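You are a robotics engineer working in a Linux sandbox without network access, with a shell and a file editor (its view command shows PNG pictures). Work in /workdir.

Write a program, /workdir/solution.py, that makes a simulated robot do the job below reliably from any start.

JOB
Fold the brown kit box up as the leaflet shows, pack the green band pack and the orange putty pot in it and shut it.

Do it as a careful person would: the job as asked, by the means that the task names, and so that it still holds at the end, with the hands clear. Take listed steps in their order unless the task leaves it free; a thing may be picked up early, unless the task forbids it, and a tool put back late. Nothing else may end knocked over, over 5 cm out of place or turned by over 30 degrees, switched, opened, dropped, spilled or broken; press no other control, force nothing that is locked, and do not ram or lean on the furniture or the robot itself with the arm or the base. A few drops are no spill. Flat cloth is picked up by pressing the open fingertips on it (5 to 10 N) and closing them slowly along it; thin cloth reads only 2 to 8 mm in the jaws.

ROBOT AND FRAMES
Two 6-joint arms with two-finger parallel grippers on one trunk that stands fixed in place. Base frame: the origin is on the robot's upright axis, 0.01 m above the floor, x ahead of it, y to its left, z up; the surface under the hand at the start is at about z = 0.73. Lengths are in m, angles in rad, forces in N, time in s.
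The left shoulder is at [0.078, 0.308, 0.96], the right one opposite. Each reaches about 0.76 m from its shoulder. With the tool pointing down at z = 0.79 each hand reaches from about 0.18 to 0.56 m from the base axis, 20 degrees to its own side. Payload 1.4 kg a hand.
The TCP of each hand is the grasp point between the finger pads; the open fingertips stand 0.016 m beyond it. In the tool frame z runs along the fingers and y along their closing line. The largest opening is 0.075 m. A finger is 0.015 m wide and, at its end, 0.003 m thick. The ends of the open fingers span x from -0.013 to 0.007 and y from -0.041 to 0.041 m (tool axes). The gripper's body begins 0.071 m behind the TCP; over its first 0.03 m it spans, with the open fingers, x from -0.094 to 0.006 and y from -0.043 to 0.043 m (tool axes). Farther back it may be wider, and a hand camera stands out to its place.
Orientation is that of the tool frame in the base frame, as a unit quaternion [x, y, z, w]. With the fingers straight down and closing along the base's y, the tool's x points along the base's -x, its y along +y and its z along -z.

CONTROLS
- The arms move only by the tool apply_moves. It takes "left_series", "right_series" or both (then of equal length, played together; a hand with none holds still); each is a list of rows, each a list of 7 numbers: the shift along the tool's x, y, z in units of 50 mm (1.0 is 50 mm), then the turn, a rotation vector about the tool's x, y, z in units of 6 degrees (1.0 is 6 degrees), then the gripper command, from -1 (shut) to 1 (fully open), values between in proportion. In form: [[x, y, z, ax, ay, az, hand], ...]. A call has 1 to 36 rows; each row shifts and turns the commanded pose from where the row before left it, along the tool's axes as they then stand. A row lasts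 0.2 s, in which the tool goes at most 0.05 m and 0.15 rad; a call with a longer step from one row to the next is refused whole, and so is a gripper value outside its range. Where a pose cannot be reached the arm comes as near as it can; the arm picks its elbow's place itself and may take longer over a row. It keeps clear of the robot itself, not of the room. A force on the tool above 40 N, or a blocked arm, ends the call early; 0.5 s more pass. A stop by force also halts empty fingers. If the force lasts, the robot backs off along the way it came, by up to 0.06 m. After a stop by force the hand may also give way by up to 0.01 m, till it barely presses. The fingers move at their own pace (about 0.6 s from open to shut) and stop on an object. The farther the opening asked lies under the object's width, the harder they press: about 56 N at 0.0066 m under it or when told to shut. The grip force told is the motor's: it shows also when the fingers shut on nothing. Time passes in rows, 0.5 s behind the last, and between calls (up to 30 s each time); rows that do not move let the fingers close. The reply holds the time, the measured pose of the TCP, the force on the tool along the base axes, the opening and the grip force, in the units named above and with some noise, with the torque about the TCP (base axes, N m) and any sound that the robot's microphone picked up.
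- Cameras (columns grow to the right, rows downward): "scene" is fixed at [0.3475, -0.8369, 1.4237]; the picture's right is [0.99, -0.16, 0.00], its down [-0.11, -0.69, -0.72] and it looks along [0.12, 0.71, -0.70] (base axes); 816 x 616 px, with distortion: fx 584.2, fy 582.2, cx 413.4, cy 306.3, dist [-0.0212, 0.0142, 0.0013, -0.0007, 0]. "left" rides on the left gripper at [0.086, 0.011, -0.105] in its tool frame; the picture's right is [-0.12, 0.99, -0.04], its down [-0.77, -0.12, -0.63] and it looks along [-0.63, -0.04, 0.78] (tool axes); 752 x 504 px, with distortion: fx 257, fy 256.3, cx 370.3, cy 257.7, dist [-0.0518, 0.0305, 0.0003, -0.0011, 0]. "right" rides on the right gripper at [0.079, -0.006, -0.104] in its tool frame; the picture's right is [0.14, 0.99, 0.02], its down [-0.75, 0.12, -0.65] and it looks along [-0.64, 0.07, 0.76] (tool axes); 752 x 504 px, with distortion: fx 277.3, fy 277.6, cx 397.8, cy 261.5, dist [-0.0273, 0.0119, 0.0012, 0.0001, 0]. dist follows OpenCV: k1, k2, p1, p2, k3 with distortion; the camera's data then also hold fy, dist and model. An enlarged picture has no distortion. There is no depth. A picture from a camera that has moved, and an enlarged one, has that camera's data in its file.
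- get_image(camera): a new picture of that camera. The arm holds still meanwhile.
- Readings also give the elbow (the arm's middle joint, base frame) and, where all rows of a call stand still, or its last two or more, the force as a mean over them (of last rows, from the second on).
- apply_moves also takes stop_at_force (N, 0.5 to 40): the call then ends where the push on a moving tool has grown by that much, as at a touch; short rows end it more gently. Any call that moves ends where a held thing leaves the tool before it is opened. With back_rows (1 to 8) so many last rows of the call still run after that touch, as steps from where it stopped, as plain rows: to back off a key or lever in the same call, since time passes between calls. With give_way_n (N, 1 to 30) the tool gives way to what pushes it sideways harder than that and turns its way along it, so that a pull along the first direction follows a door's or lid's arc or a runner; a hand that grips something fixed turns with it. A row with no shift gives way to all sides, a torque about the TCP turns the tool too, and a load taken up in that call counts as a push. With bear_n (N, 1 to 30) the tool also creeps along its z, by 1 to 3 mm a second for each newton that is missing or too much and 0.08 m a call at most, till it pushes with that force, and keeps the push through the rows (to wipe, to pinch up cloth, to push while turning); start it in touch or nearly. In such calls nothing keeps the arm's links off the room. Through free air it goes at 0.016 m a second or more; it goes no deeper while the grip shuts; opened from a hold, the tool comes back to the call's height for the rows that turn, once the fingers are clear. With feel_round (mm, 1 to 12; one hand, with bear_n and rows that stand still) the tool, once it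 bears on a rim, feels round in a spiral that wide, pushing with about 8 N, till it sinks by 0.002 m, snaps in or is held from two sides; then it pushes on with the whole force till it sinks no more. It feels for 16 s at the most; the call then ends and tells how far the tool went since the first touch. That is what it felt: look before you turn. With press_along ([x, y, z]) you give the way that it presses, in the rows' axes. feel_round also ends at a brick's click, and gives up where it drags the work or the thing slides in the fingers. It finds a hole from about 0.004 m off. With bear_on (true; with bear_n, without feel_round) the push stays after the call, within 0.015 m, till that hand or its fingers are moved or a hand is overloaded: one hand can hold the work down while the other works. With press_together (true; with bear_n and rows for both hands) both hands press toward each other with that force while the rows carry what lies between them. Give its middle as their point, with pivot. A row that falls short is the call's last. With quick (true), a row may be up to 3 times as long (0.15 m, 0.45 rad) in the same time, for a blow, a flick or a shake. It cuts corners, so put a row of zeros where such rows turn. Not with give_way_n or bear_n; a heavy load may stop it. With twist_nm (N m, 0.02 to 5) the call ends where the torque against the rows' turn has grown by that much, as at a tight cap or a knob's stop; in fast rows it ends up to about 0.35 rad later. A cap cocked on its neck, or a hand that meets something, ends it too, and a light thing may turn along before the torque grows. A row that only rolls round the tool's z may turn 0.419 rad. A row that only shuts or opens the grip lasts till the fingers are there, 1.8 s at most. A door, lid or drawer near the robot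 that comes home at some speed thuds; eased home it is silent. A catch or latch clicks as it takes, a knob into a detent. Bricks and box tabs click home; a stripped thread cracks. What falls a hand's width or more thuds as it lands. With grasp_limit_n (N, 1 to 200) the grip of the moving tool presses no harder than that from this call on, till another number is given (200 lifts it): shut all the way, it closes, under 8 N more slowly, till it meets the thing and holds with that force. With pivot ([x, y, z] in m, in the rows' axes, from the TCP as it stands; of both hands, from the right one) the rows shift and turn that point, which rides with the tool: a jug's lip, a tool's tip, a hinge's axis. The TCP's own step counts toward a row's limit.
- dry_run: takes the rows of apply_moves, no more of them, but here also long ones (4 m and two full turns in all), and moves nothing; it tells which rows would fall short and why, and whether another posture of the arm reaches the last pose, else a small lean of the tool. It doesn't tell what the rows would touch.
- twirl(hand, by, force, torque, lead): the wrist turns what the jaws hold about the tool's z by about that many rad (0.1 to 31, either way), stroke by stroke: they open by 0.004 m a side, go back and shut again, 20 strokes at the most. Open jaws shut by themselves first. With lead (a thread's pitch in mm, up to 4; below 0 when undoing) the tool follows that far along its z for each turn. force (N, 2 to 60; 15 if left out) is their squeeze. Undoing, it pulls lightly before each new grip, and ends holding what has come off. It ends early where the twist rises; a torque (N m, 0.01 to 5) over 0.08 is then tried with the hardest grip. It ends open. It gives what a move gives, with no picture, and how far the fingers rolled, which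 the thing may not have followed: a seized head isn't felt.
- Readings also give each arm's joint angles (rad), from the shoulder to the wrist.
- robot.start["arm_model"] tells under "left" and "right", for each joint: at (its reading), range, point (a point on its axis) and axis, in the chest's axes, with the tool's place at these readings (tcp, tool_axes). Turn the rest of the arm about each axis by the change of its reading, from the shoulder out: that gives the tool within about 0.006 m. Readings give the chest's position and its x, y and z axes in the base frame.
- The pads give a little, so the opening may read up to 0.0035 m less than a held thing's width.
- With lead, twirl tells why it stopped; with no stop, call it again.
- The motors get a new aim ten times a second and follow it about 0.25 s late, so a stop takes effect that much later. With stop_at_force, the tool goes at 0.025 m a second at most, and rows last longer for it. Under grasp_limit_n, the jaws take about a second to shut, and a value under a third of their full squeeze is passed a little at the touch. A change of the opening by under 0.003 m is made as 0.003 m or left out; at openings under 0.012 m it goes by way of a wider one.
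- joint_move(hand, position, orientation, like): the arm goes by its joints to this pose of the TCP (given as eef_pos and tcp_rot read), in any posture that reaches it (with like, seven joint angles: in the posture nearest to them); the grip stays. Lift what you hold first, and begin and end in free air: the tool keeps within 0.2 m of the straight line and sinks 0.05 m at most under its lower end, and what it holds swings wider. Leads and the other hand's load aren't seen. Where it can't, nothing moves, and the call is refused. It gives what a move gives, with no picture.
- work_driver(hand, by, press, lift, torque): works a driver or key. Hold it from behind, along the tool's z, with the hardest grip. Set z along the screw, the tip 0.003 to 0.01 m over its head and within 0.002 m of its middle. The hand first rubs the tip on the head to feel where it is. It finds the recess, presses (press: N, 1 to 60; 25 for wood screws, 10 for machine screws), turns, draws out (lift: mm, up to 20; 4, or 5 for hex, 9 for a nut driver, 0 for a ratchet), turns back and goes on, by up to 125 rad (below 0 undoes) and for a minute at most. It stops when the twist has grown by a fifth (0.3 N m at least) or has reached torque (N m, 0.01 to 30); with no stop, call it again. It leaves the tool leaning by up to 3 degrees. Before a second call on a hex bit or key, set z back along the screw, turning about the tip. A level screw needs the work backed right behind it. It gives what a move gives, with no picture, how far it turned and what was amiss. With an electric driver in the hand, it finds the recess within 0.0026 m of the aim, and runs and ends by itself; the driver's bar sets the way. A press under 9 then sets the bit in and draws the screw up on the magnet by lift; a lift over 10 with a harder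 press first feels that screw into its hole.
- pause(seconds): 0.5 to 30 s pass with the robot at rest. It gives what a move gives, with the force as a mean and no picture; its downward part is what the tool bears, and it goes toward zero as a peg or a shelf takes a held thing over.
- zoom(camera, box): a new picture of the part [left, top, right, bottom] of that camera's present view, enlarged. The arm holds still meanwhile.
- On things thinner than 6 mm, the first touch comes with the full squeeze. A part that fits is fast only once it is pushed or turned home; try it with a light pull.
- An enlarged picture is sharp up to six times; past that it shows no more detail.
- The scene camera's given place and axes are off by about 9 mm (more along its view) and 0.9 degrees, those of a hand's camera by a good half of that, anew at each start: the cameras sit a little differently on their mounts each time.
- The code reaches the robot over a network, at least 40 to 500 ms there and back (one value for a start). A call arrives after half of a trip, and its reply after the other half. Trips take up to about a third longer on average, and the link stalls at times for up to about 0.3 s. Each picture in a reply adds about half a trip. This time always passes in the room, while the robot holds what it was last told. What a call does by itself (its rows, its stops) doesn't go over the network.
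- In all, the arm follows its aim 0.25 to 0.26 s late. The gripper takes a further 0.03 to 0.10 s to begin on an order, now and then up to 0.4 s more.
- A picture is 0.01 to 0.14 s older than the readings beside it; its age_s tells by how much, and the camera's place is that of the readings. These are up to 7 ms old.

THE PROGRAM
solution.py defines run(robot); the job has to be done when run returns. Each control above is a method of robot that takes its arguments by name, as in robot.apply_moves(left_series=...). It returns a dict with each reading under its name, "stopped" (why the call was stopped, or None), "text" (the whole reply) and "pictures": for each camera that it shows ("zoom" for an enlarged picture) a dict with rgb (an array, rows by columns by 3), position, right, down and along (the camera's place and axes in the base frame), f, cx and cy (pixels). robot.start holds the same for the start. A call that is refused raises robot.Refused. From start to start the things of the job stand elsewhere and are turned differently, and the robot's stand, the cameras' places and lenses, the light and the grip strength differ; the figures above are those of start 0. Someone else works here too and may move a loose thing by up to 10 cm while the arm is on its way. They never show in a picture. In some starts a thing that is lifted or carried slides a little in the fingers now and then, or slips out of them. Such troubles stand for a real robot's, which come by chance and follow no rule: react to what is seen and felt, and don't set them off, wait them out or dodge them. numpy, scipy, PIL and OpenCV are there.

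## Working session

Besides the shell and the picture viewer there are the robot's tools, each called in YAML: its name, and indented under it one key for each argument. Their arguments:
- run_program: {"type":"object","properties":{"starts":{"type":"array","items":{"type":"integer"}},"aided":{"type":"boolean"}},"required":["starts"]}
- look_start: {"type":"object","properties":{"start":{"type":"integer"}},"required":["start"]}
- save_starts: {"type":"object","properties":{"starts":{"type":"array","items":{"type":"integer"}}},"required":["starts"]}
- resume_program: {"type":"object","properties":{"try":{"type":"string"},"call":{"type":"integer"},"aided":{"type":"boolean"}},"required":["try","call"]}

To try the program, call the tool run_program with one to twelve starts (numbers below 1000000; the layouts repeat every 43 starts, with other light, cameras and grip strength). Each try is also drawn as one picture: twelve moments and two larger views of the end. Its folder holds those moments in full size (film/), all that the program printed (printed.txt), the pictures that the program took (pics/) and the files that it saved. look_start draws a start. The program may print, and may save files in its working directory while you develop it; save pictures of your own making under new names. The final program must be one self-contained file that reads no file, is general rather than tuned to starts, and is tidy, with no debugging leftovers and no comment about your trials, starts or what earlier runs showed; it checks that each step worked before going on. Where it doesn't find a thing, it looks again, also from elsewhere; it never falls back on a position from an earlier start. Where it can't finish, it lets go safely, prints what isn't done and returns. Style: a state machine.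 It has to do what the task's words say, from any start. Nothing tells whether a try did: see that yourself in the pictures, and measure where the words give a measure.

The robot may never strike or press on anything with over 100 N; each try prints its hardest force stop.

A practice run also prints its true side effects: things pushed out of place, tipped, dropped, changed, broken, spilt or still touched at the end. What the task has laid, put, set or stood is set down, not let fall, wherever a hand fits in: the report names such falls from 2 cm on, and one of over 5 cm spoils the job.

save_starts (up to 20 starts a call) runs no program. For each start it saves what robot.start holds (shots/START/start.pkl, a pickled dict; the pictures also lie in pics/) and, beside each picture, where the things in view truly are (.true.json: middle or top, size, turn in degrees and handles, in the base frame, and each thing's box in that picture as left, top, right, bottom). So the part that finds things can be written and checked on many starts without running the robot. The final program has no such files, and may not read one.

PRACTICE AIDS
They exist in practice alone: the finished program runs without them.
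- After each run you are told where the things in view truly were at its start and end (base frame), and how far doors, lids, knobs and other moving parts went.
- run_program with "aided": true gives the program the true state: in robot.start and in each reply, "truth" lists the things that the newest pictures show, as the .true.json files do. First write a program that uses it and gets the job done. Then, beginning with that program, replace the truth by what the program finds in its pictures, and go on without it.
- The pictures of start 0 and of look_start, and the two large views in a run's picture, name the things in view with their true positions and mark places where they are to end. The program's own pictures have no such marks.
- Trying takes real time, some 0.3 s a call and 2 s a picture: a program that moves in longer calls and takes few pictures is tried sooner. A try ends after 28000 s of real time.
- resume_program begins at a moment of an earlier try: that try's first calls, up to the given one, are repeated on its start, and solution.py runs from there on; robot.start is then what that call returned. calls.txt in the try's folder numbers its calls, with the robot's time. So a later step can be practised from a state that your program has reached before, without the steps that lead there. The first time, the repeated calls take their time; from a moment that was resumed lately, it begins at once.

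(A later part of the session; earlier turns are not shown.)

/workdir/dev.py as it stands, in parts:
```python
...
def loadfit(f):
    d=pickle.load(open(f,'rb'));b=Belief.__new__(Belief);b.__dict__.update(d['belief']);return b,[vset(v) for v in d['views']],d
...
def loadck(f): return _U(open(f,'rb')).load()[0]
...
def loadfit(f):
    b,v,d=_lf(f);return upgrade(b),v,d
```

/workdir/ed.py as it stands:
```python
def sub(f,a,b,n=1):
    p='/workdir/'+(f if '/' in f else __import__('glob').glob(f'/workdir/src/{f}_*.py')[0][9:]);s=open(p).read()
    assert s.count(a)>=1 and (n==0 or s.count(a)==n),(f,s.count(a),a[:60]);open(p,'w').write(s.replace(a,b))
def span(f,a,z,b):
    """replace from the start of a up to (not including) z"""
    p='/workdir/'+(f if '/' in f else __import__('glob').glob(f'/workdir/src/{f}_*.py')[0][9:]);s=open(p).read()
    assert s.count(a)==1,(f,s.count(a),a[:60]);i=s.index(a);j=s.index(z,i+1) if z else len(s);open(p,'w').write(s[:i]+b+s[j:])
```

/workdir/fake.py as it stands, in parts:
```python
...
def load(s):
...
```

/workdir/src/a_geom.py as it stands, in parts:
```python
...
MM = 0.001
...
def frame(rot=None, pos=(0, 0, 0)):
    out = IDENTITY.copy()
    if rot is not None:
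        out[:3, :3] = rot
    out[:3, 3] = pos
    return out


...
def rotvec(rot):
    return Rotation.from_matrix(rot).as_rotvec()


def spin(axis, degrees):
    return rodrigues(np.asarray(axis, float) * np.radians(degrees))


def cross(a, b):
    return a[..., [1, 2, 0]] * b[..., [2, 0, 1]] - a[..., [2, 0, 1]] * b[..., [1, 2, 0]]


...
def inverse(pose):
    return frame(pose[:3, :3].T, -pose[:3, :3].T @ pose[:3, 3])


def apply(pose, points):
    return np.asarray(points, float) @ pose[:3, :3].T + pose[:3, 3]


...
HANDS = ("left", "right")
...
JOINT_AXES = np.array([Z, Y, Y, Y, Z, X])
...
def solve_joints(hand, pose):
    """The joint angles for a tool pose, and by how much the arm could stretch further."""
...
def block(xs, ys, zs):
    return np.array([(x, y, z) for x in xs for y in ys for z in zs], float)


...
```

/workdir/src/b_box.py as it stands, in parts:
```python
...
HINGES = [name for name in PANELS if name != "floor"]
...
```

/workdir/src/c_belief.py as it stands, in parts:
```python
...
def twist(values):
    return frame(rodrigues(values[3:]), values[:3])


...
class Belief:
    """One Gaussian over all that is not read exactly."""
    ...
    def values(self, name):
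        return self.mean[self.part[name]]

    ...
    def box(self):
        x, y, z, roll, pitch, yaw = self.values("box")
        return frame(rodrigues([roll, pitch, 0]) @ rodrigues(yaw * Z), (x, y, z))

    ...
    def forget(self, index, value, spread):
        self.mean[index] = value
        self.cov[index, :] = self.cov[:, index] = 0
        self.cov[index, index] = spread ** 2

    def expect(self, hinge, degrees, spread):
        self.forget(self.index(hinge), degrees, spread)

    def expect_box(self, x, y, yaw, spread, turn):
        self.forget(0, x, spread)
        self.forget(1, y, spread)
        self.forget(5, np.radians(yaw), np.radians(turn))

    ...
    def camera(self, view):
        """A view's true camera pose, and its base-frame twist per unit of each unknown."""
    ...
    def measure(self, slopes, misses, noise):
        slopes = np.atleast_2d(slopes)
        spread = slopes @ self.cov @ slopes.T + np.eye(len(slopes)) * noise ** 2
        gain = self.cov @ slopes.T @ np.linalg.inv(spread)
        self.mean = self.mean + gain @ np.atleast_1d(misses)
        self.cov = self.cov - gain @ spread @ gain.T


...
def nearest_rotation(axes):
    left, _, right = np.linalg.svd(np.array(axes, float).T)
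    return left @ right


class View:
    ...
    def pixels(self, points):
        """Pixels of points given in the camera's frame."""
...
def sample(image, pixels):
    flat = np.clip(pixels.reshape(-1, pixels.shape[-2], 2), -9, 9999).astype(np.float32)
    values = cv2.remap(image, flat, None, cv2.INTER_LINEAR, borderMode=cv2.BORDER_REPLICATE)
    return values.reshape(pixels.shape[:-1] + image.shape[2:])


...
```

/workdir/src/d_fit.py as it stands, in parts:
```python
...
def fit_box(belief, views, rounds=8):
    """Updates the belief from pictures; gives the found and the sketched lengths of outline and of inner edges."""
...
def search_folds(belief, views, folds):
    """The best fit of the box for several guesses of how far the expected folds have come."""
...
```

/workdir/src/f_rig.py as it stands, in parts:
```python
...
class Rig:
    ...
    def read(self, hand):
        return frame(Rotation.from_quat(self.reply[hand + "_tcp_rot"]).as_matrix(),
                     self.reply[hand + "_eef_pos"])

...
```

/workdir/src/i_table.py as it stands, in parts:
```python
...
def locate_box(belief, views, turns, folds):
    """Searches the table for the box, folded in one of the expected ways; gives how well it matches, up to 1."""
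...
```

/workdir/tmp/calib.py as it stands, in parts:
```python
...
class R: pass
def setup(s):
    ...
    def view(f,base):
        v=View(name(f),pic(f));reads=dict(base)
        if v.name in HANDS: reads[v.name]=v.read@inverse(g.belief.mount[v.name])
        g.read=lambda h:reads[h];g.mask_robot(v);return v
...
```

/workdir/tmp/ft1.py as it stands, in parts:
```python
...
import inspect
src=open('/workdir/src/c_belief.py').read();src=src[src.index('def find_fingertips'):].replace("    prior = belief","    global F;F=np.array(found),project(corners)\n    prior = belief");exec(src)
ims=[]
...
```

```bash
cd /workdir && mkdir -p old/src089 && cp src/*.py old/src089/ && cat > tmp/f12.py <<'EOF'
from ed import *
span('c','def find_fingertips',None,'''def find_wedge(grey, at, outline):
    """By how many pixels a dark wedge lies beside this outline, whose point is at this pixel."""
    steps, reach = np.arange(-48, 48.1, 0.25), 10
    shape = np.zeros((8 * reach + 1,) * 2, np.float32)
    cv2.fillConvexPoly(shape, cv2.convexHull(np.round((outline - at + reach) * 64).astype(np.int32)), 1, shift=4)
    rim = cv2.GaussianBlur(shape, (0, 0), 8, borderType=cv2.BORDER_REPLICATE) - shape
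    scores = cv2.matchTemplate(sample(grey, at + np.dstack(np.meshgrid(steps, steps))), rim, cv2.TM_CCOEFF)
    return steps[list(cv2.minMaxLoc(scores)[3])] + reach


def find_fingertips(belief, hand, views):
    """Corrects a hand camera's mount by where it sees its own open fingertips."""
    greys = [view.smooth[..., :2].mean(2) for view in views]
    grey = np.mean([np.minimum(each / np.percentile(each, 70), 0.9) for each in greys], 0).astype(np.float32)
    finger = np.vstack([block((-7, 5.9), (37.5, 40.1), (15.1,)), block((-19.5, 5.9), (37.9, 42.9), (0,))]) * MM
    fingers = np.array([finger, finger * (1, -1, 1)])
    corners = fingers[:, 2:4].mean(1)

    def project(points, change=np.zeros(6)):
        mount = belief.mount[hand] @ twist(belief.values(hand) + change)
        return views[0].pixels(apply(inverse(mount), points))

    found = [at + find_wedge(grey, at, project(finger)) for at, finger in zip(project(corners), fingers)]
    prior = belief.mean.copy(), belief.cov.copy()
    for _ in range(3):
        slopes = np.zeros((4, len(belief.mean)))
        slopes[:, belief.part[hand]] = np.array(
            [(project(corners, d * 1e-5) - project(corners)).ravel() * 1e5 for d in np.eye(6)]).T
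        misses = (found - project(corners)).ravel() + slopes @ (belief.mean - prior[0])
        belief.mean, belief.cov = prior
        belief.measure(slopes, misses, 0.5)
''')
EOF
PYTHONPATH=. python3 tmp/f12.py; cat > tmp/cal2.py <<'EOF'
exec(open('/workdir/tmp/calib.py').read())
M=[];E={}
def fit(b,v):
    f=search_folds(b,[v],{});b.mean,b.cov=f.belief.mean,f.belief.cov;return round(f.share*100)
for s in map(int,sys.argv[1:]):
    g,first,right,left,last,T=setup(s);b0=g.belief;t=T['brown kit box']
    prior=np.sqrt(np.diag(b0.cov));m0=b0.mean.copy()
    locate_box(b0,first,np.arange(0,360,4),{})
    err=lambda b:np.r_[(b.box[:3,3]-t['centre'])*1000,(b.yaw-t['yaw'])%360-180]
    out=f'{s} loc {err(b0).round()}'
    find_fingertips(b0,'right',right);find_fingertips(b0,'left',left)
    M+=[b0.values(h) for h in HANDS]
    for name,order in (('old',right+left+[last]),('wide',[first[0],first[2]]+right+left+[last])):
        b=copy.deepcopy(b0)
        if name=='wide':
            fit(b,first[0]);stand=b.stand;b=copy.deepcopy(b0);b.expect_box(*stand,0.03,5)
        sh=[fit(b,v) for v in order]
        z=((b.mean-m0)/prior)[b.part['scene'][0]:]
        out+=f' | {name} {min(sh)} {err(b).round()} chi {z@z:.0f}';E.setdefault(name,[]).append(err(b))
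    print(out,flush=True)
print(np.mean(M,0)*1000,np.std(M,0)*1000)
for k,v in E.items(): print(k,np.mean(v,0),np.std(v,0))
EOF
(python3 tmp/cal2.py $(seq 0 9) > tmp/o1 &  python3 tmp/cal2.py $(seq 10 19) > tmp/o2; wait); cat tmp/o1 tmp/o2
```

```text
0 loc [9. 2. 5. 0.] | old 81 [-9.  4.  1. -0.] chi 19 | wide 81 [-11.   3.   4.   0.] chi 25
1 loc [ -1.   4. -10.   6.] | old 78 [-4.  3.  0. -0.] chi 13 | wide 79 [-6.  1.  0. -0.] chi 15
2 loc [8. 4. 4. 2.] | old 85 [ 2.  0.  1. -1.] chi 20 | wide 85 [-1. -3.  1. -1.] chi 27
3 loc [ 7.  5. -9. -2.] | old 78 [-6. -1.  2.  0.] chi 12 | wide 79 [-8. -1.  1.  0.] chi 18
4 loc [ 6. -6.  3.  3.] | old 82 [ 3. -2.  3.  0.] chi 15 | wide 81 [ 3. -1.  3.  1.] chi 20
5 loc [ 11. -14. -12.  -1.] | old 63 [-3.  2. -2. -0.] chi 17 | wide 64 [-8. -2.  2. -1.] chi 25
6 loc [10. -6. -7.  1.] | old 85 [-7. -1. -3.  1.] chi 22 | wide 86 [-8. -0. -1.  0.] chi 31
7 loc [-35.  13.   4.   4.] | old 69 [-2.  2.  2.  0.] chi 24 | wide 69 [-0. -0.  2.  0.] chi 25
8 loc [ 1.  6. -7.  2.] | old 71 [-6.  3.  2.  1.] chi 17 | wide 70 [-9.  0.  2.  0.] chi 20
9 loc [ -7. -11.  -9.   2.] | old 78 [-6. -3.  3. -1.] chi 13 | wide 77 [-6. -3.  3. -1.] chi 16
[-0.28 -0.11  3.9  -0.02 -0.22  1.22] [2.68 2.98 5.4  1.7  1.74 6.01]
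old [-3.67  0.68  0.96 -0.01] [3.8  2.33 1.82 0.5 ]
wide [-5.41 -0.68  1.75 -0.06] [4.31 1.89 1.37 0.56]
10 loc [25.  6. -8. -3.] | old 76 [-13.   0.  -1.  -1.] chi 43 | wide 77 [-18.   5.  -1.  -1.] chi 80
11 loc [13. -4. -6.  0.] | old 83 [-6.  2.  2.  0.] chi 16 | wide 84 [-7.  1.  1.  0.] chi 20
12 loc [ -4. -22. -10.   0.] | old 90 [ 1. -5.  2. -0.] chi 15 | wide 90 [-2. -4.  1. -1.] chi 23
13 loc [ -1. -12.  -3.  -1.] | old 91 [-3.  1.  2.  0.] chi 19 | wide 90 [-4.  0.  0.  1.] chi 19
14 loc [ -9.  -4. -11.   2.] | old 87 [-1.  7. -2. -0.] chi 17 | wide 88 [-1.  5. -3. -0.] chi 21
15 loc [-5.  9. -1.  0.] | old 87 [ 8. -3.  5. -1.] chi 13 | wide 84 [ 9. -6.  5. -1.] chi 20
16 loc [18. -7. -7. -3.] | old 85 [-1.  1. -4. -0.] chi 23 | wide 85 [ 0.  3. -3.  0.] chi 24
17 loc [ 9. -6. -8.  0.] | old 0 [ 3.  3. -0.  2.] chi 17 | wide 0 [1. 3. 1. 2.] chi 22
18 loc [-16. -19. -11.   1.] | old 85 [ 5. -0.  4. -0.] chi 24 | wide 86 [8. 1. 4. 0.] chi 28
19 loc [ 6.  2. -7. -1.] | old 69 [-8. -3. -2. -1.] chi 15 | wide 69 [-9. -1. -1. -1.] chi 16
[ 0.11 -0.48 -0.87  0.15  0.05  0.59] [2.49 2.65 4.91 1.5  1.65 5.48]
old [-1.67  0.41  0.64 -0.03] [5.86 3.14 2.77 0.86]
wide [-2.32  0.59  0.39 -0.04] [7.44 3.57 2.41 0.74]
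```

```bash
cd /workdir && cat > tmp/f13.py <<'EOF'
from ed import *
sub('c','(37.5, 40.1)','(37.7, 40.3)');sub('c','(37.9, 42.9)','(38.1, 43.1)')
EOF
PYTHONPATH=. python3 tmp/f13.py; cat > tmp/b1.py <<'EOF'
exec(open('/workdir/dev.py').read())
for s in sys.argv[1:]:
    st=pickle.load(open(f'/workdir/shots/{s}/start.pkl','rb'));p=np.sqrt(np.diag(Belief(st).cov))
    f=sorted(glob.glob(f'runs/089_start{s}/ck*.pkl'),key=lambda f:int(f.split('ck')[-1][:-4]))
    b=loadck(f[-1]).belief;z=b.mean/p
    o=[]
    for n,idx in b.part.items():
        if n in('box','angles'): continue
        o+=[f'{n}{divmod(i,6) if "links" in n else i}={z[k]:.1f}' for i,k in enumerate(idx) if abs(z[k])>2.6]
    print(s,'chi',round((z[b.part['scene'][0]:]**2).sum()),*o)
EOF
python3 tmp/b1.py 1 2 4 6 7 8 10 12 17 19; head -30 tmp/am2.py
```

```text
1 chi 52
2 chi 48
4 chi 58
6 chi 49
7 chi 63
8 chi 57 left links(5, 2)=3.1
10 chi 178 right links(0, 3)=2.9 right links(1, 3)=-4.9 right links(2, 3)=2.8 right links(2, 5)=-4.1 right links(3, 4)=4.4 right gain0=-3.7
12 chi 44
17 chi 86 right links(1, 3)=-3.4
19 chi 62 right links(1, 3)=-2.7
import sys;sys.path.insert(0,'/workdir')
from dev import *
from scipy.optimize import least_squares
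D=pickle.load(open(sys.argv[1],'rb'))
for h in HANDS:
    S=[d for d in D if d[1]==h and d[5]>.72]
    Q=[solve_joints(h,d[2])[0] for d in S];W=[weight_torques(h,q) for q in Q]
    def res(p,mode):
        R=[]
        for d,q,w in zip(S,Q,W):
            qq=q+p[:6]+p[6:12]*w+(p[24:30]*np.tanh((w+p[30:36]*10)/.05) if mode&1 else 0)+(p[36:42]*q if mode&2 else 0)
            tool=twist(p[18:24])@forward(h,qq);true=d[4]@inverse(d[3]@twist(p[12:18]))
            R.append(np.r_[(apply(true,TIP)-apply(tool,TIP))*1000,np.degrees(rotvec(true[:3,:3]@tool[:3,:3].T))*2])
        return np.r_[np.ravel(R),p/.03]
    for mode in range(4):
        r=least_squares(res,np.zeros(42),args=(mode,),loss='soft_l1',f_scale=2,max_nfev=15);R=r.fun[:-42].reshape(-1,6)
        print(h,len(S),mode,'rms',R.std(0),'max',abs(R).max(0));print('  off',np.degrees(r.x[:6]),'sag',np.degrees(r.x[7:11]),'play',np.degrees(r.x[25:29]),r.x[33:35]*10,'gain',r.x[36:]*100)
    if '-v' in sys.argv:
        for d,q,w,e in zip(S,Q,W,R):
            if abs(e).max()>4: print(d[0],q,w[3:5],e.round(0))
```

```bash
cd /workdir && cat tmp/am.py; grep -n "def weight_torques" -A14 src/a_geom.py; grep -n "JOINT_" src/a_geom.py | head
```

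```text
import sys;sys.path.insert(0,'/workdir')
from dev import *
import copy
out=[]
for f in sorted(sum([glob.glob(f'/workdir/runs/{r}/fit*.pkl') for r in sys.argv[2:]],[])):
    b,V,d=loadfit(f);v=V[0];T=d['truth']
    if v.name=='scene' or 'B' not in T: continue
    b.forget(0,b.mean[0],.008);b.forget(1,b.mean[1],.008);b.forget(2,b.mean[2],.005)
    for k in(3,4,5): b.forget(k,b.mean[k],.025)
    (m,t),=fit_box(b,[v],10)
    rel=inverse(b.box)@b.camera(v)[0]
    box=frame(spin(Z,T['B']['yaw']-180),T['B']['centre'])
    out.append((f[14:17]+f[-7:-4],v.name,v.read@inverse(b.mount[v.name]),b.mount[v.name],box@rel,m/t,box))
pickle.dump(out,open(sys.argv[1],'wb'));print(len(out))
197:def weight_torques(hand, joints):
198-    links = link_frames(hand, joints)
199-    points, axes = joint_lines(links)
200-    torques = np.zeros(6)
201-    for index, mass, centre in LINK_MASSES:
202-        lever = apply(links[index], centre) - points
203-        moment = 9.8 * mass * (lever[:, 0] * axes[:, 1] - lever[:, 1] * axes[:, 0])
204-        torques[:index + 1] += moment[:index + 1]
205-    return torques
206-
207-
208-PLATFORM = ((-0.1, 0.185), (-0.46, 0.46), (0.845, 0.895))
209-JOINT_STIFFNESS = np.array([290.0, 290, 270, 9.2, 9.2, 9.2])
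210-
211-
94:JOINT_POINTS = np.array([[0, 0, 0], [0.02, 0, 0], [0.02, 0, 0.264], [0.265, 0, 0.324],
96:JOINT_AXES = np.array([Z, Y, Y, Y, Z, X])
97:JOINT_PIVOTS = [pivot(*joint) for joint in zip(JOINT_POINTS, JOINT_AXES)]
98:JOINT_LOW = np.array([-2.58, -1.536, -1.0, -1.536, -1.536, -2.059])
99:JOINT_HIGH = np.array([2.58, 2.059, 1.483, 1.536, 1.536, 2.059])
100:JOINT_USUAL = np.array([0, 0.5, 0.2, 0.7, 0, 0])
121:    for terms, angle in zip(JOINT_PIVOTS, joints):
129:    points, axes = (np.einsum("nij,nj->ni", links[:, :3, :3], v) for v in (JOINT_POINTS, JOINT_AXES))
158:    allowed = np.clip(joints, JOINT_LOW + 0.02, JOINT_HIGH - 0.02)
209:JOINT_STIFFNESS = np.array([290.0, 290, 270, 9.2, 9.2, 9.2])
```

```bash
cd /workdir && cat > tmp/am3.py <<'EOF'
exec(open('/workdir/dev.py').read())
for r in sys.argv[1:]:
  out=[]
  for f in sorted(glob.glob(f'/workdir/runs/{r}/fit*.pkl'),key=lambda f:int(f.split('fit')[-1][:-4])):
    b0,V,d=loadfit(f);T=d['truth']
    if 'B' not in T or T['B']['tilt']: continue
    for n in HINGES:
        if n in T: b0.expect(n,T[n]['now'],1)
        elif n in d['folds']: break
    else:
      for v in V:
        if v.name=='scene': continue
        b=copy.deepcopy(b0);fit_box(b,[v],5)
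        b.forget(0,b.mean[0],.006);b.forget(1,b.mean[1],.006);b.forget(2,b.mean[2],.005)
        for k in(3,4,5): b.forget(k,b.mean[k],.025)
        L=fit_box(b,[v],8)
        rel=inverse(b.box)@b.camera(v)[0]
        box=frame(spin(Z,T['B']['yaw']-180),T['B']['centre'])
        out.append((int(f.split('fit')[-1][:-4]),v.name,v.read,b.mount[v.name],box@rel,L[:,0].sum()/(L[:,1].sum()+10),box,np.sqrt(np.diag(b.cov)[:6]),T['B']))
  pickle.dump(out,open(f'tmp/cam_{r}.pkl','wb'));print(r,len(out),flush=True)
EOF
(timeout 570 python3 tmp/am3.py 089_start{10,1,2,4,6} & timeout 570 python3 tmp/am3.py 089_start{17,7,8,12,19}; wait); python3 -c "
import pickle;D=pickle.load(open('/workdir/tmp/cam_089_start10.pkl','rb'));print(D[0][-1]);print(D[-1][-1])"
```

```text
089_start17 103
089_start10 147
089_start7 107
089_start1 95
089_start8 106
089_start2 82
089_start12 89
089_start4 89
089_start19 96
089_start6 84
{'name': 'brown kit box', 'centre': [0.431, -0.194, 0.745], 'size': [0.183, 0.163, 0.003], 'yaw': 175.0, 'tilt': 0, 'foot_top_z': [0.743, 0.746]}
{'name': 'brown kit box', 'centre': [0.405, -0.184, 0.745], 'size': [0.183, 0.163, 0.003], 'yaw': -150.0, 'tilt': 0, 'foot_top_z': [0.743, 0.746]}
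```

```bash
cd /workdir && cat > tmp/am4.py <<'EOF'
exec(open('/workdir/dev.py').read())
class V: pass
A=[]
for s in (1,2,4,6,7,8,10,12,17,19):
    st=pickle.load(open(f'/workdir/shots/{s}/start.pkl','rb'));D=pickle.load(open(f'tmp/cam_089_start{s}.pkl','rb'))
    for h in HANDS:
        b=Belief(st);idx=np.concatenate([b.part[h+k] for k in (' links',' sag',' gain','')]);p=np.sqrt(np.diag(b.cov))[idx]
        S=[d for d in D if d[1]==h and d[5]>.6 and d[7][3:].max()<0.012]
        for it in range(3):
            J=[];y=[];Q=[];Pl=[]
            for d in S:
                v=V();v.name=h;v.read=d[2];c,sl=b.camera(v)
                pt=apply(c,(0,0,0.2));T=np.eye(6);T[:3,3:]=np.cross(np.eye(3),pt).T
                J.append((T@sl)[:,idx]);Pl.append((T@sl)[:,b.part[h+' play']])
                y.append(np.r_[apply(d[4],(0,0,0.2))-pt,rotvec(d[4][:3,:3]@c[:3,:3].T)]+J[-1]@b.mean[idx])
                Q.append(solve_joints(h,d[2]@inverse(d[3]))[0])
            J=np.array(J);y=np.array(y);sg=np.array([.0012]*3+[.007]*3);w=np.ones(len(S))
            for k in range(5):
                W=(w[:,None]/sg**2).ravel();Jf=J.reshape(-1,len(idx))
                x=np.linalg.solve(Jf.T@(Jf*W[:,None])+np.diag(p**-2.),Jf.T@(W*y.ravel()));r=y-J@x;w=1/(1+((r/sg)**2).sum(1)/25)
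            b.mean[idx]=x
        z=x/p
        print(s,h[0],len(S),'chi',round(z@z),'mad',np.r_[np.median(abs(r[:,:3]),0)*1480,np.degrees(np.median(abs(r[:,3:]),0))*1.48].round(1),'off',np.degrees((x[:36].reshape(6,6)[:,3:]*JOINT_AXES).sum(1)).round(1),'gain',(x[42:48]*100).round(1),[(divmod(i,6),round(float(z[i]),1)) for i in range(len(z)) if abs(z[i])>2.6])
        A.append((s,h,J,y,w,np.array(Q),[d[0] for d in S],r,np.array(Pl)))
pickle.dump((A,p),open('tmp/am4.pkl','wb'))
EOF
python3 tmp/am4.py
```

```text
1 l 32 chi 29 mad [1.3 1.2 1.1 0.2 0.3 0.3] off [ 0.6 -0.7 -0.6  0.6 -1.1 -0.3] gain [-0.3  0.4 -0.  -0.4 -0.1 -0.2] []
1 r 43 chi 23 mad [1.2 1.2 1.4 0.2 0.3 0.2] off [-0.3  0.  -0.6  0.8  0.7  5.1] gain [-0.8 -0.2 -0.1 -0.1  0.6 -0.1] []
2 l 33 chi 33 mad [1.5 1.9 1.7 0.2 0.3 0.3] off [ 0.3 -1.2  1.2 -2.4 -1.1 -4.2] gain [ 0.2  0.3 -1.1 -0.9  0.3 -0.2] []
2 r 44 chi 26 mad [1.3 1.1 1.2 0.2 0.2 0.3] off [ 0.1  0.2  0.2  0.7 -0.2 -0.4] gain [-0.9 -0.4 -0.4 -0.2  1.2 -0.1] []
4 l 27 chi 29 mad [1.1 1.1 1.2 0.3 0.2 0.3] off [-0.8 -1.2 -1.3 -2.6  1.8  3.7] gain [-0.4 -0.1 -0.3  0.3  0.1 -0.2] []
4 r 51 chi 14 mad [1.  1.  1.4 0.2 0.2 0.3] off [ 0.6  0.  -0.6  0.5 -1.2  2.7] gain [-0.3 -0.1 -0.2 -0.1 -0.3 -0.2] []
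6 l 30 chi 29 mad [1.8 2.1 1.3 0.3 0.3 0.4] off [ 0.1  0.9 -3.4  2.3 -0.5  0.2] gain [-1.6 -1.  -0.1  0.2 -0.5 -0. ] []
6 r 40 chi 41 mad [1.3 1.3 1.2 0.2 0.2 0.4] off [ 0.   1.2 -1.2  1.1 -1.6  1.2] gain [-1.   1.1  0.4  0.8 -0.3  0. ] [((1, 3), -2.9), ((2, 3), 3.2)]
7 l 41 chi 37 mad [1.3 1.6 1.1 0.3 0.3 0.4] off [ 0.4 -1.1  0.3  0.3  0.2 -5.4] gain [ 0.   0.1 -0.2 -0.7  0.4 -0.1] [((0, 3), 2.7)]
7 r 55 chi 35 mad [1.2 1.1 1.5 0.4 0.3 0.3] off [ 0.2 -1.3  0.2 -2.2 -1.2  3.5] gain [ 0.2  0.3 -0.4 -1.1  1.3 -0. ] []
8 l 36 chi 41 mad [1.5 1.5 1.  0.2 0.2 0.4] off [-0.9  1.3 -2.8  2.5 -0.1 -0.6] gain [-3.  -0.3  0.2  0.5 -0.5  0.2] [((7, 0), -3.8)]
8 r 42 chi 9 mad [1.3 1.1 0.7 0.1 0.2 0.4] off [-0.2 -0.6  1.2 -2.   1.  -2.3] gain [-0.1 -0.  -0.4 -0.1  0.5 -0.1] []
10 l 55 chi 40 mad [1.1 1.4 0.9 0.3 0.2 0.6] off [-0.5  0.4 -2.   2.2 -0.1  2.9] gain [-1.4  0.3  0.  -1.  -1.1  0.2] [((0, 3), 3.7)]
10 r 80 chi 284 mad [3.3 3.  2.6 0.4 0.4 0.5] off [ 0.1  5.4  0.2 11.8  3.2 -1.5] gain [-2.8 -2.8 -6.9 -2.4  1.1  0.1] [((0, 0), 8.6), ((0, 3), 3.1), ((1, 2), -3.6), ((1, 3), -4.2), ((2, 0), 4.5), ((2, 5), -4.6), ((3, 4), 4.6), ((6, 1), -3.7), ((7, 0), -3.5), ((7, 2), -4.6)]
12 l 32 chi 16 mad [0.9 1.3 1.5 0.3 0.2 0.2] off [-0.2 -0.9  0.1 -2.   1.2 -0.9] gain [-0.3  0.1 -0.7 -0.2 -0.4 -0. ] []
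12 r 53 chi 25 mad [1.  0.8 2.  0.2 0.3 0.3] off [-0.1  0.1 -0.6 -0.3  1.3 -1.4] gain [-0.5 -1.1 -0.5 -0.4  0.9 -0.1] []
17 l 46 chi 46 mad [1.7 1.4 2.1 0.4 0.2 0.5] off [ 0.5 -0.5 -2.3  1.9 -0.6  3.7] gain [-1.4 -0.8 -0.  -0.8  1.1  0.2] [((2, 3), 3.3)]
17 r 49 chi 31 mad [1.4 1.2 0.9 0.2 0.2 0.2] off [ 0.1 -1.   0.6 -2.5  0.8 -3.6] gain [ 0.4 -0.4 -0.8 -0.8 -0.1 -0.4] [((1, 3), -2.8)]
19 l 38 chi 62 mad [1.9 2.  1.3 0.3 0.3 0.5] off [ 1.5  1.  -2.6  3.1 -1.4 -1. ] gain [-1.6 -0.6  0.3 -0.4 -0.3 -0. ] [((0, 3), -3.3), ((2, 3), 2.8)]
19 r 53 chi 34 mad [1.3 1.4 1.3 0.2 0.2 0.3] off [ 0.6 -0.3 -0.5  2.5 -0.6  2. ] gain [-1.  -0.6 -0.5 -0.7  0.2 -0.1] [((0, 0), 2.9)]
```

```bash
cd /workdir && cat > tmp/am5.py <<'EOF'
exec(open('/workdir/dev.py').read())
A,p=pickle.load(open('tmp/am4.pkl','rb'))
s,h,J,y,w,Q,N,r,Pl=[a for a in A if a[:2]==(10,'right')][0]
np.set_printoptions(precision=1)
for i in range(0,len(N),3): print(N[i],np.degrees(Q[i]).round().astype(int),(y[i,:3]*1000).round().astype(int),np.degrees(y[i,3:]),(r[i,:3]*1000).round().astype(int))
for s in (10,8,12,6):
  st=pickle.load(open(f'/workdir/shots/{s}/start.pkl','rb'))
  print(s,{k:v for k,v in st['pictures']['right'].items() if k in('f','fy','cx','cy','dist','model')},st['pictures']['right']['rgb'].shape,Belief(st).mount['right'][:3,3]*1000,st['right_joint angles'])
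  m=st['arm_model']['right'];print(np.array(m['tcp'])+st['chest position']-st['right_eef_pos'],np.degrees(rotvec(nearest_rotation(m['tool_axes'])@Rotation.from_quat(st['right_tcp_rot']).as_matrix().T)))
EOF
python3 tmp/am5.py
```

```text
36 [  5  60 -35  60   7 102] [-48   6   4] [ 1.3 10.6  1.3] [-2 -3  0]
87 [  5  47 -18  55  13 103] [-41   5   0] [ 0.6 10.3  0.7] [ 0 -1  0]
111 [11  8 54 10  8 93] [-22  -7 -19] [-1.3 10.1  1.9] [-1 -2 -1]
144 [ 16  57 -37  65   8  98] [-47  -3   1] [-0.9 10.7  0.8] [-1  0  0]
181 [ 7 10 55  8 19 89] [-21  -4 -19] [-0.5  8.8  1.7] [-1 -2 -3]
230 [ 24  46 -22  55  -2 -61] [-40  -4  -9] [-1.1 12.5  1.7] [-6  7 -5]
262 [ -5 -15  60  25  -2  91] [-27   6 -23] [ 1.  10.2  2.1] [-10   7  -7]
287 [ 24  51 -28  57  -3 -61] [-39 -10  -4] [-1.  12.1  0.7] [-4  2 -2]
339 [ -2  36  20  25  -1 -47] [-29   5   1] [ 3.5 10.2  1.5] [-2  2  5]
366 [ 22  22  30  28   4 -98] [-20 -12  -6] [-2.  11.7  1.6] [ 0 -4  0]
514 [  3  53 -23  56  -1  91] [-44   9   3] [ 1.9 10.6  1.2] [0 1 2]
564 [-1 40 -3 50 14 87] [-35   6   5] [1.6 9.5 0.4] [ 2 -3  3]
594 [ -3  35  17  28  16 106] [-33   9  -5] [ 2.1 10.   1.5] [-2 -1  2]
702 [32 18 11 45 -3 -3] [-15 -21 -15] [-3.4  9.9  1.2] [ 6 -1 -1]
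740 [-5  8 42 25 10 79] [-20   7 -16] [1.6 9.  1.3] [ 3  4 -1]
787 [33  1 34 18 -4 -5] [ -7 -24 -35] [-3.4 10.7  2.9] [ 0 -7 -2]
820 [ -2  40  -1  34   8 -11] [-38   5  -6] [4.1 9.6 0.1] [-5 -2  2]
893 [ -9  26  -2  55   6 -12] [-27  11  -2] [4.7 8.6 1.3] [4 2 5]
942 [ 36  56 -37  60  -2 -58] [-39 -15  -2] [-2.4 12.   1.4] [-5  6 -2]
964 [ 30  39  -6  48  -2 -89] [-28 -14  -3] [-2.8 12.3  1. ] [0 1 1]
986 [ 29   1  46  32  -2 -90] [-11 -19  -9] [-2.6 11.8  1.6] [ 1 -7 -4]
1008 [ 30  39  -7  48  -2 -89] [-29 -15  -3] [-2.9 12.2  1. ] [-1 -1  1]
1030 [ 30  40  -7  48  -3 -89] [-29 -14  -3] [-2.9 12.4  1.2] [-1  0  1]
1052 [ 28   1  47  31  -3 -91] [-11 -16 -10] [-2.6 11.7  0.8] [ 0 -5 -3]
1074 [ 31  39  -5  47  -3 -89] [-27 -13  -4] [-2.9 12.2  1.9] [0 2 0]
1096 [10  3 44 31 -5 70] [-20  -5 -15] [-0.6  9.8  1.4] [ 2  3 -2]
1118 [ 30  39  -6  47  -3 -89] [-27 -14  -3] [-2.8 12.   0.9] [1 1 1]
10 {'f': 258.7, 'cx': 380.8, 'cy': 257.6, 'fy': 259.3, 'dist': array([-0.1,  0. ,  0. ,  0. ,  0. ]), 'model': 'radial'} (504, 752, 3) [  80.9   -4.2 -100.5] [0.248, 0.183, 0.0, 1.602, 1.351, 1.58, 0.237]
[-0.  0. -0.] [-0.1 -0.1  0.1]
8 {'f': 327.6, 'cx': 392.1, 'cy': 236.9, 'fy': 327.4, 'dist': array([-0., -0., -0.,  0.,  0.]), 'model': 'radial'} (504, 752, 3) [  76.3   -8.5 -101. ] [0.091, -0.002, 0.0, 1.635, 1.503, 1.566, 0.082]
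[0. 0. 0.] [-0.1 -0.   0. ]
12 {'f': 255.6, 'cx': 378.2, 'cy': 253.2, 'fy': 255.0, 'dist': array([-0.,  0., -0.,  0.,  0.]), 'model': 'radial'} (504, 752, 3) [  82.   -11.9 -103.9] [-0.592, 0.068, 0.0, 1.695, 1.375, 1.58, -0.579]
[-0. -0.  0.] [-0. -0.  0.]
6 {'f': 277.5, 'cx': 396.3, 'cy': 245.8, 'fy': 277.4, 'dist': array([-0.,  0., -0.,  0.,  0.]), 'model': 'radial'} (504, 752, 3) [  79.8  -12.8 -106. ] [0.223, 0.154, 0.0, 1.759, 1.223, 1.562, 0.213]
[ 0. -0. -0.] [ 0.1 -0.   0. ]
```

```bash
cd /workdir && cat > tmp/am6.py <<'EOF'
exec(open('/workdir/dev.py').read())
A,p0=pickle.load(open('tmp/am4.pkl','rb'))
np.set_printoptions(precision=1)
sg=np.array([.0012]*3+[.006]*3)
def solve(a,p,extra=None):
    s,h,J,y,w,Q,N,r,Pl=a;w=np.ones(len(y))
    if extra: 
        E,pe=extra(a);J=np.concatenate([J,E],2);p=np.r_[p,pe]
    for k in range(5):
        W=(w[:,None]/sg**2).ravel();Jf=J.reshape(-1,len(p));H=Jf.T@(Jf*W[:,None])+np.diag(p**-2.)
        x=np.linalg.solve(H,Jf.T@(W*y.ravel()));r=y-J@x;w=1/(1+((r/sg)**2).sum(1)/40)
    return x,np.diag(np.linalg.inv(H)),r
mad=lambda r:np.r_[np.median(abs(r[:,:3]),0)*1480,np.degrees(np.median(abs(r[:,3:]),0))*1.48].round(1)
a=[a for a in A if a[:2]==(10,'right')][0]
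for name,f in (('base shift',lambda p:p.__setitem__(slice(0,3),0.03)),('base all',lambda p:p.__setitem__(slice(0,6),0.03)),('gain',lambda p:p.__setitem__(slice(42,48),0.1)),('sag',lambda p:p.__setitem__(slice(36,42),0.05)),('cam',lambda p:p.__setitem__(slice(48,54),0.05)),('all',lambda p:p.__imul__(10))):
    p=p0.copy();f(p);x,v,r=solve(a,p);print(name,mad(r),x[:6]*1000,np.degrees((x[:36].reshape(6,6)[:,3:]*JOINT_AXES).sum(1)),x[36:42]*1000,x[42:48]*100)
for k in (1,2,3):
    ex=lambda a:(np.concatenate([a[8]*f(k*a[5])[:,None,:] for f in (np.sin,np.cos)],2),np.full(12,0.02))
    x,v,r=solve(a,p0,ex);print('harm',k,mad(r),np.degrees(x[54:]),'| all',np.mean([mad(solve(b,p0,ex)[2]) for b in A if b is not a],0).round(2).tolist())
print(np.mean([mad(solve(b,p0)[2]) for b in A if b is not a],0).round(2).tolist())
p=p0.copy()
for it in range(30):
    R=[solve(b,p) for b in A if b is not a];p=np.sqrt(np.mean([x*x+v for x,v,r in R],0))
print((p*1000).reshape(-1,6));print((np.mean([x for x,v,r in R],0)*1000).reshape(-1,6));print(np.mean([mad(r) for x,v,r in R],0).round(2).tolist())
EOF
python3 tmp/am6.py
```

```text
base shift [3.3 2.9 1.9 0.3 0.3 0.4] [32.5 -9.2  1.7 17.5  1.   5.6] [ 0.3  3.7  2.5 11.8  2.9 -1.6] [  0.   -7.2 -10.3  10.6  -3.7   0. ] [-2.7 -1.  -6.6 -2.4  0.3  0.1]
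base all [3.4 2.9 1.9 0.4 0.3 0.4] [32.6 -8.6  2.  31.5 25.   8.1] [ 0.5  2.5  2.5 11.8  2.2 -1.6] [  0.   -7.6 -10.3  10.3  -4.    0. ] [-2.4 -0.9 -6.6 -2.3  0.3  0.1]
gain [3.2 3.  2.5 0.4 0.3 0.4] [18.3 -3.9  0.  16.4  0.8  4.1] [ 0.2  4.2  1.4 12.1  3.2 -1.6] [  0.   -6.3 -10.1  -3.8  -3.3   0. ] [-2.9 -4.  -8.  -4.   1.   0.1]
sag [3.1 3.  2.5 0.4 0.3 0.4] [18.9 -4.1  1.7 18.1  1.2  3.1] [ 0.2  6.7  1.1 11.4  3.1 -1.6] [  0.  -10.6  -8.5   1.9 -44.3   4.4] [-2.7 -1.1 -7.6 -2.6 -0.6  0.1]
cam [3.2 3.1 2.5 0.4 0.3 0.4] [18.9 -4.3  1.7 17.4  0.7  2.9] [ 0.2  4.9  0.5 12.   3.2 -0.8] [ 0.  -7.3 -7.9 -0.2 -4.8  0. ] [-2.6 -2.5 -6.9 -2.7  0.7  0.1]
all [1.9 2.8 1.7 0.3 0.3 0.4] [57.2 -4.6 25.4 40.3 -2.8  0.4] [ 0.   5.9 -2.5 11.7  2.8 -1.4] [  0.   -9.6   7.   53.5 -77.8   0. ] [-2.7 11.3  3.5  4.3 -4.6 -0.1]
harm 1 [3.1 3.1 1.6 0.4 0.3 0.4] [-1.2 -3.3 -1.9 -1.9  0.1 -1.   0.5  0.4 -1.9  0.9 -0.1  0.1] | all [1.27, 1.29, 1.28, 0.25, 0.23, 0.33]
harm 2 [3.1 3.  1.5 0.4 0.4 0.4] [-0.5 -0.9 -0.3 -1.2 -0.4 -0.4  0.5  0.7 -0.4  1.  -1.4 -0. ] | all [1.24, 1.24, 1.28, 0.25, 0.25, 0.33]
harm 3 [3.  2.9 1.6 0.4 0.4 0.4] [-0.2 -0.2 -0.1 -0.3 -0.4 -0.3  0.3 -0.  -0.2  0.7 -0.9 -0.1] | all [1.19, 1.22, 1.24, 0.25, 0.23, 0.32]
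[1.34, 1.35, 1.33, 0.25, 0.23, 0.34]
[[ 6.5  3.9  3.9 13.5  2.4  4.9]
 [ 0.5  1.1  0.9  9.9  2.8  4.5]
 [ 2.6  1.1  3.6 12.9 19.7  8.6]
 [ 2.6  1.1  2.2 13.7 31.3  3.8]
 [ 1.   3.3  2.2  5.  10.3 17.1]
 [ 1.   1.   1.  50.8  4.4  3.2]
 [ 0.   0.1  5.2 11.2 17.2  0. ]
 [12.   2.1  1.5  2.3  3.6  1.3]
 [ 3.1  3.5  5.   7.6  4.2  8.6]]
[[  1.8  -0.1  -2.6  -1.5  -0.5  -0.6]
 [ -0.1  -0.   -0.4  -5.5  -0.7   0.5]
 [ -0.2  -0.    1.3   7.8 -11.    3.9]
 [  0.3  -0.   -0.6  -5.2   2.3  -0.2]
 [ -0.   -0.9  -0.6   0.   -5.3  -3.8]
 [ -0.   -0.1   0.    4.7   0.5   0.2]
 [  0.   -0.    3.8   8.7  -6.3   0. ]
 [ -8.3   0.3  -0.4   0.1   0.1  -0.4]
 [ -0.7   0.4  -0.3   0.9   0.1   1.4]]
[1.25, 1.28, 1.28, 0.26, 0.23, 0.35]
```

```bash
cd /workdir && grep -l "Put " runs/*/log.txt | while read f; do echo "$f takes=$(grep -c 'in hand' $f) $(awk '/CK pack/{p=1} /CK shut/{p=0} p&&/left the tool/' $f | cut -c1-260)"; done | tail -32; cat runs/089_start1/printed.txt | tail -5; cat runs/089_start17/printed.txt | tail -5; W=200 ./B 089:17 799 830
```

```text
runs/077_start3/log.txt takes=2 
runs/081_start1/log.txt takes=2 
runs/081_start12/log.txt takes=2 
runs/081_start6/log.txt takes=2 
runs/081_start7/log.txt takes=2 
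runs/083_start10/log.txt takes=2 
runs/083_start13/log.txt takes=2 
runs/083_start2/log.txt takes=2 
runs/083_start4/log.txt takes=3 
runs/083_start6/log.txt takes=2 #818 TEXT stopped in row 3 (right hand): the held thing left the tool; the commanded pose is now the measured one ['stopped in row 3 (right hand): the held thing left the tool; the commanded pose is now the measured one']
runs/083_start9/log.txt takes=2 
runs/085_start13/log.txt takes=2 #686 TEXT stopped in row 3 (left hand): the held thing left the tool; the commanded pose is now the measured one ['stopped in row 3 (left hand): the held thing left the tool; the commanded pose is now the measured one']
runs/085_start2/log.txt takes=10 
runs/085_start4/log.txt takes=2 
runs/087_start11/log.txt takes=2 
runs/087_start13/log.txt takes=2 
runs/087_start14/log.txt takes=2 
runs/087_start16/log.txt takes=2 
runs/087_start2/log.txt takes=2 
runs/087_start3/log.txt takes=2 
runs/087_start5/log.txt takes=2 
runs/087_start9/log.txt takes=2 
runs/089_start1/log.txt takes=1 #714 TEXT stopped in row 13 (left hand): the held thing left the tool; the commanded pose is now the measured one ['heard: thud', 'stopped in row 13 (left hand): the held thing left the tool; the commanded pose is now the measured one']
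runs/089_start10/log.txt takes=1 
runs/089_start12/log.txt takes=2 
runs/089_start17/log.txt takes=2 #796 TEXT stopped in row 6 (right hand): the held thing left the tool; the commanded pose is now the measured one ['stopped in row 6 (right hand): the held thing left the tool; the commanded pose is now the measured one']
runs/089_start19/log.txt takes=2 
runs/089_start2/log.txt takes=2 
runs/089_start4/log.txt takes=2 
runs/089_start6/log.txt takes=2 
runs/089_start7/log.txt takes=2 
runs/089_start8/log.txt takes=1 
#799 TROUBLE the orange putty pot has slipped out of the jaws
#809 fit lr 0.74 2 1 2 1 rim=81/86 inner=99/93
#809 item green 1.0 [580 42 755] 81
#809 item orang 0.89 [530 -38 755] 0
#813 item orang 0.67 [526 -35 755] 0 [520 -43 765] 41.0 0
#813 item green 1.0 [576 48 755] 81 [577 37 762] -100.0 0
#815 item green 0.64 [574 48 755] 82 [577 37 762] -100.0 0
#815 item orang 0.67 [529 -38 755] 0 [520 -43 765] 41.0 0
#815 Take right orang e29 s0 t-17 l17 r0 a-1 g75
#815 Put right 40,-3 y0 l18 r-0 [20.5 67.8 15.3]
#818 item orang 0.89 [530 -38 755] 0 [520 -43 765] 41.0 0 CK825
#825 roomiest 14.4 1 Put right 40,-3 y1 l18 r0 [21.1 68.7 14.9]
#827 in hand 0.58 [-0.4 -0.9 -0.5] [0.2 -0.8 0]
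#827 fit r 0.73 1 1 2 1 rim=81/86 inner=99/93
```

```bash
cd /workdir && cat src/e_room.py
```

```text
# ----------------------------------------------------------------------------
# Room to move
# ----------------------------------------------------------------------------

DIRECTIONS = np.array([heading(137.5 * i) * np.sqrt(1 - z * z) + z * Z
                       for i, z in enumerate(np.linspace(0.005, 0.995, 90))] + [X, Y, Z])
AMPLE, ENOUGH, TIGHT, HOPELESS = 20 * MM, 3 * MM, -4.5 * MM, -60 * MM
PADDING = np.repeat([7 * MM, 14 * MM], [len(hand_parts(0.0)), len(LINK_PARTS)])
MOST_STRAIN = 0.12
FINGER_PARTS = 6
ASIDE = [heading(bearing) * distance for distance in (0.04, 0.08, 0.13) for bearing in range(0, 360, 45)]
CHANCE = np.random.default_rng(0)


class Trouble(Exception):
    """A step did not work."""


class NoRoom(Trouble):
    """A step cannot be made where things now stand."""


class Unseen(Trouble):
    """The pictures do not show what they should."""


def extents(parts, directions):
    along = parts.transpose(1, 0, 2).astype(np.float32) @ directions
    return along.min(0), along.max(0)


def distances(these, those):
    """The gaps between two sets of convex pieces that are given by their extents."""
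    return np.maximum(these[0][:, None] - those[1], those[0] - these[1][:, None]).max(2)


class Space:
    """What one arm has to keep clear of: the box, and convex pieces with the distances to be kept."""

    def __init__(self, hand, offsets, box, angles, pieces, touching):
        self.hand, self.offsets, self.box, self.angles, self.touching = hand, offsets, box, angles, touching
        faces = [unit(np.cross(piece[1] - piece[0], Z)) for piece, _ in pieces if np.ptp(piece[:, :2]) > 1]
        self.directions = np.vstack([DIRECTIONS, box[:3, :2].T, *faces]).T.astype(np.float32)
        self.pieces = np.concatenate([extents(piece[None], self.directions) for piece, _ in pieces], 1)
        self.needs = np.array([np.broadcast_to(need, 2) for _, need in pieces]).T
        self.load = np.zeros((0, 8, 3))
        self.folded = functools.lru_cache(50)(self.fold)

    def fold(self, changes):
        """The extents of all pieces with the box so folded, and the distances that each arm part keeps."""
        frames = panel_frames({**self.angles, **dict(changes)})
        slabs = np.array([apply(self.box @ frames[name], panel.slab) for name, panel in PANELS.items()])
        fingers = [-1 if name in self.touching or pose[2, 2] > 0.99 > 100 * pose[2, 3] else 5 * MM
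                   for name, pose in frames.items()]
        needs = np.c_[[fingers, [4 * MM] * len(PANELS)], self.needs]
        others = len(hand_parts(0.0)) + len(LINK_PARTS) + len(self.load) - FINGER_PARTS
        return (np.concatenate([extents(slabs, self.directions), self.pieces], 1),
                np.repeat(needs, (FINGER_PARTS, others), 0))

    def reach(self, pose):
        """The joints for a pose, and their margins to the limits, counted like distances."""
        joints, stretch = solve_joints(self.hand, pose)
        both = np.array([joints, joints + self.offsets])
        margins = np.minimum(both - JOINT_LOW, JOINT_HIGH - both).min(0)
        return joints, np.append(margins * 0.1, stretch) - 5 * MM

    def rooms(self, pose, gap, angles=()):
        """The spare distances of the arm at this pose: to its limits, to the table and to each piece."""
        joints, margins = self.reach(pose)
        parts = np.concatenate([arm_parts(self.hand, pose, round(gap, 3), joints), apply(pose, self.load)])
        pieces, needs = self.folded(tuple(dict(angles).items()))
        self.last = distances(extents(parts, self.directions), pieces) - needs
        return np.r_[margins, parts[4:, :, 2].min() - self.box[2, 3] - 6 * MM, self.last.min(0)]

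    def room(self, pose, gap):
        return self.rooms(pose, gap).min()

    def sweep(self, corners):
        """The poses along straight lines in joint space."""
        for a, b in zip(corners, corners[1:]):
            count = int(np.abs((b - a) * [3, 3, 2, 1.5, 1.5, 1]).max() / 0.13) + 1
            for share in np.arange(1, count + 1) / count:
                yield forward(self.hand, a + (b - a) * share)

    def route(self, start, goal, gap):
        """Poses that lead through free air from start to goal."""
        def joints(pose):
            return solve_joints(self.hand, pose)[0]

        ends = joints(start), joints(goal)
        if self.room(goal, gap) < 3 * TIGHT:
            raise Trouble("the %s hand's way is barred" % self.hand)
        ends_room = [min(self.room(pose, gap), 10 * MM) - 3 * MM for pose in (start, goal)]

        def shortfall(pose):
            return min(10 * MM, *(room + 0.1 * np.linalg.norm(pose[:3, 3] - end[:3, 3])
                                  for room, end in zip(ends_room, (start, goal)))) - self.room(pose, gap)

        def detours():
            yield []
            for height in (0.03, 0.06, 0.1, 0.15):
                over = [joints(shifted(pose, height * Z)) for pose in (start, goal)]
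                yield from (over[:1], over[1:], over)
            for way, height in itertools.product(ASIDE, (0.02, 0.06, 0.12)):
                out, back = ([joints(shifted(pose, way + up * Z)) for up in (0, height)] for pose in (start, goal))
                yield from (back[::-1], out, out + back[::-1])
            for spread in np.linspace(0.1, 0.6, 400):
                share = CHANCE.random()
                yield [end + (PARKED[self.hand] - end) * share * CHANCE.random(6) + CHANCE.normal(0, spread / 2, 6)
                       for end in ends]

        for detour in detours():
            corners = [ends[0], *detour, ends[1]]
            if all(shortfall(pose) <= 0 for pose in self.sweep(corners)):
                return list(self.sweep(corners))[:-1] + [goal]
        raise Trouble("the %s arm finds no free way" % self.hand)


PARKED = {"left": np.array([0.7, -0.05, 0.2, 1.2, 0.0, 0.0]),
          "right": np.array([-0.7, -0.05, 0.2, 1.2, 0.0, 0.0])}


class Option:
    """One way to use a hand: a plan that is made from numbers between bounds, and the room that it has.

    The plan's stands are the space, pose, opening and folds at which it needs room, and any command
    that goes beyond the pose.
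    """

    def __init__(self, family, shares):
        make, bounds, stands = self.family = family
        self.shares = np.clip(shares, 0, 1)
        self.plan = make(*(low + share * (high - low) for (low, high), share in zip(bounds, self.shares)))
        self.poses, rooms = list(self.plan.poses), [self.plan.spare]
        for space, pose, gap, angles, *commands in stands(self.plan):
            rooms.append(space.rooms(pose, gap, angles))
            for command in commands:
                strain = np.linalg.norm((command - pose)[:3, 3])
                rooms.append(np.append(space.reach(command)[1] + 4 * MM, (MOST_STRAIN - strain) / 3))
            self.poses += [(p, round(gap, 3)) for p in (pose, *commands)]
        self.rooms = np.concatenate(rooms)

    def extents(self):
        parts = np.concatenate([arm_parts(self.plan.hand, *pose) for pose in self.poses])
        low, high = extents(parts, DIRECTIONS.T.astype(np.float32))
        padding = np.tile(PADDING.astype(np.float32), len(self.poses))[:, None]
        return low - padding, high + padding


class Team:
    """An option for one hand, or one for each hand."""

    def __init__(self, options, pair_cost=None):
        self.options, self.pair_cost = options, pair_cost
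        self.plans = [option.plan for option in options]
        self.shares = np.concatenate([option.shares for option in options])
        rooms, costs = [option.rooms for option in options], [plan.cost for plan in self.plans]
        if len(options) == 2:
            apart = distances(*(option.extents for option in options)).min(1)
            rooms.append(apart.reshape(len(options[0].poses), -1).min(1))
            costs.append(pair_cost(*self.plans) if pair_cost else 0)
        rooms = np.concatenate(rooms)
        self.room = rooms.min()
        self.misfit = np.r_[0.08 * np.maximum(1 - rooms / AMPLE, 0) ** 2, np.sqrt(np.add(costs, MM))]
        self.cost = self.misfit @ self.misfit

    def changed(self, change):
        changes = np.split(change, [len(self.options[0].shares)])
        return Team([Option(option.family, option.shares + part) if part.any() else option
                     for option, part in zip(self.options, changes)], self.pair_cost)

    def improved(self, steps):
        """The team after some damped Gauss-Newton steps."""
        if not steps or not len(self.shares):
            return self
        nudges = np.where(self.shares < 0.5, 0.01, -0.01)
        slopes = np.array([self.changed(nudge).misfit - self.misfit for nudge in np.diag(nudges)]).T / nudges
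        slopes[:, (self.shares % 1 == 0) & (self.misfit @ slopes * nudges > 0)] = 0
        for damping in (1, 8, 60, 400):
            normal = slopes.T @ slopes + damping * self.cost * np.eye(len(nudges))
            better = self.changed(-np.linalg.solve(normal, self.misfit @ slopes))
            if better.cost < 0.99 * self.cost:
                return better.improved(steps - 1)
        return self


def cheapest(teams, count):
    return sorted(teams, key=lambda team: team.cost)[:count]


def best_teams(firsts, seconds=(), pair_cost=None):
    """Searches families of options, for one hand or for two, for the most room at the least cost."""
    def draw(families, count, kept, steps):
        for family in families:
            drawn = CHANCE.normal(0.5, 0.3, (count if family[1] else 1, len(family[1])))
            for team in cheapest([Team([Option(family, shares)]) for shares in drawn], kept):
                if team.room > HOPELESS:
                    yield team.improved(steps)

    teams = [team for team in draw(firsts, 14, 2, 2) if team.room > HOPELESS / 3]
    if teams and seconds:
        teams = [Team(first.options + second.options, pair_cost) for second in draw(seconds, 120, 12, 1)
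                 for first in teams if first.plans[0].hand != second.plans[0].hand]
    for kept, steps in ((10, 1), (4, 3), (2, 10)):
        teams = [team.improved(steps) for team in cheapest(teams, kept)]
    return teams


def roomiest(*search):
    """The room of the best team, and its plans."""
    teams = []
    for earlier in range(3):
        teams = cheapest(teams + best_teams(*search), 1)
        if teams and teams[0].room > ENOUGH - earlier * 2.5 * MM:
            break
    log_team(teams)
    return (teams[0].room, teams[0].plans) if teams else (HOPELESS, None)
```

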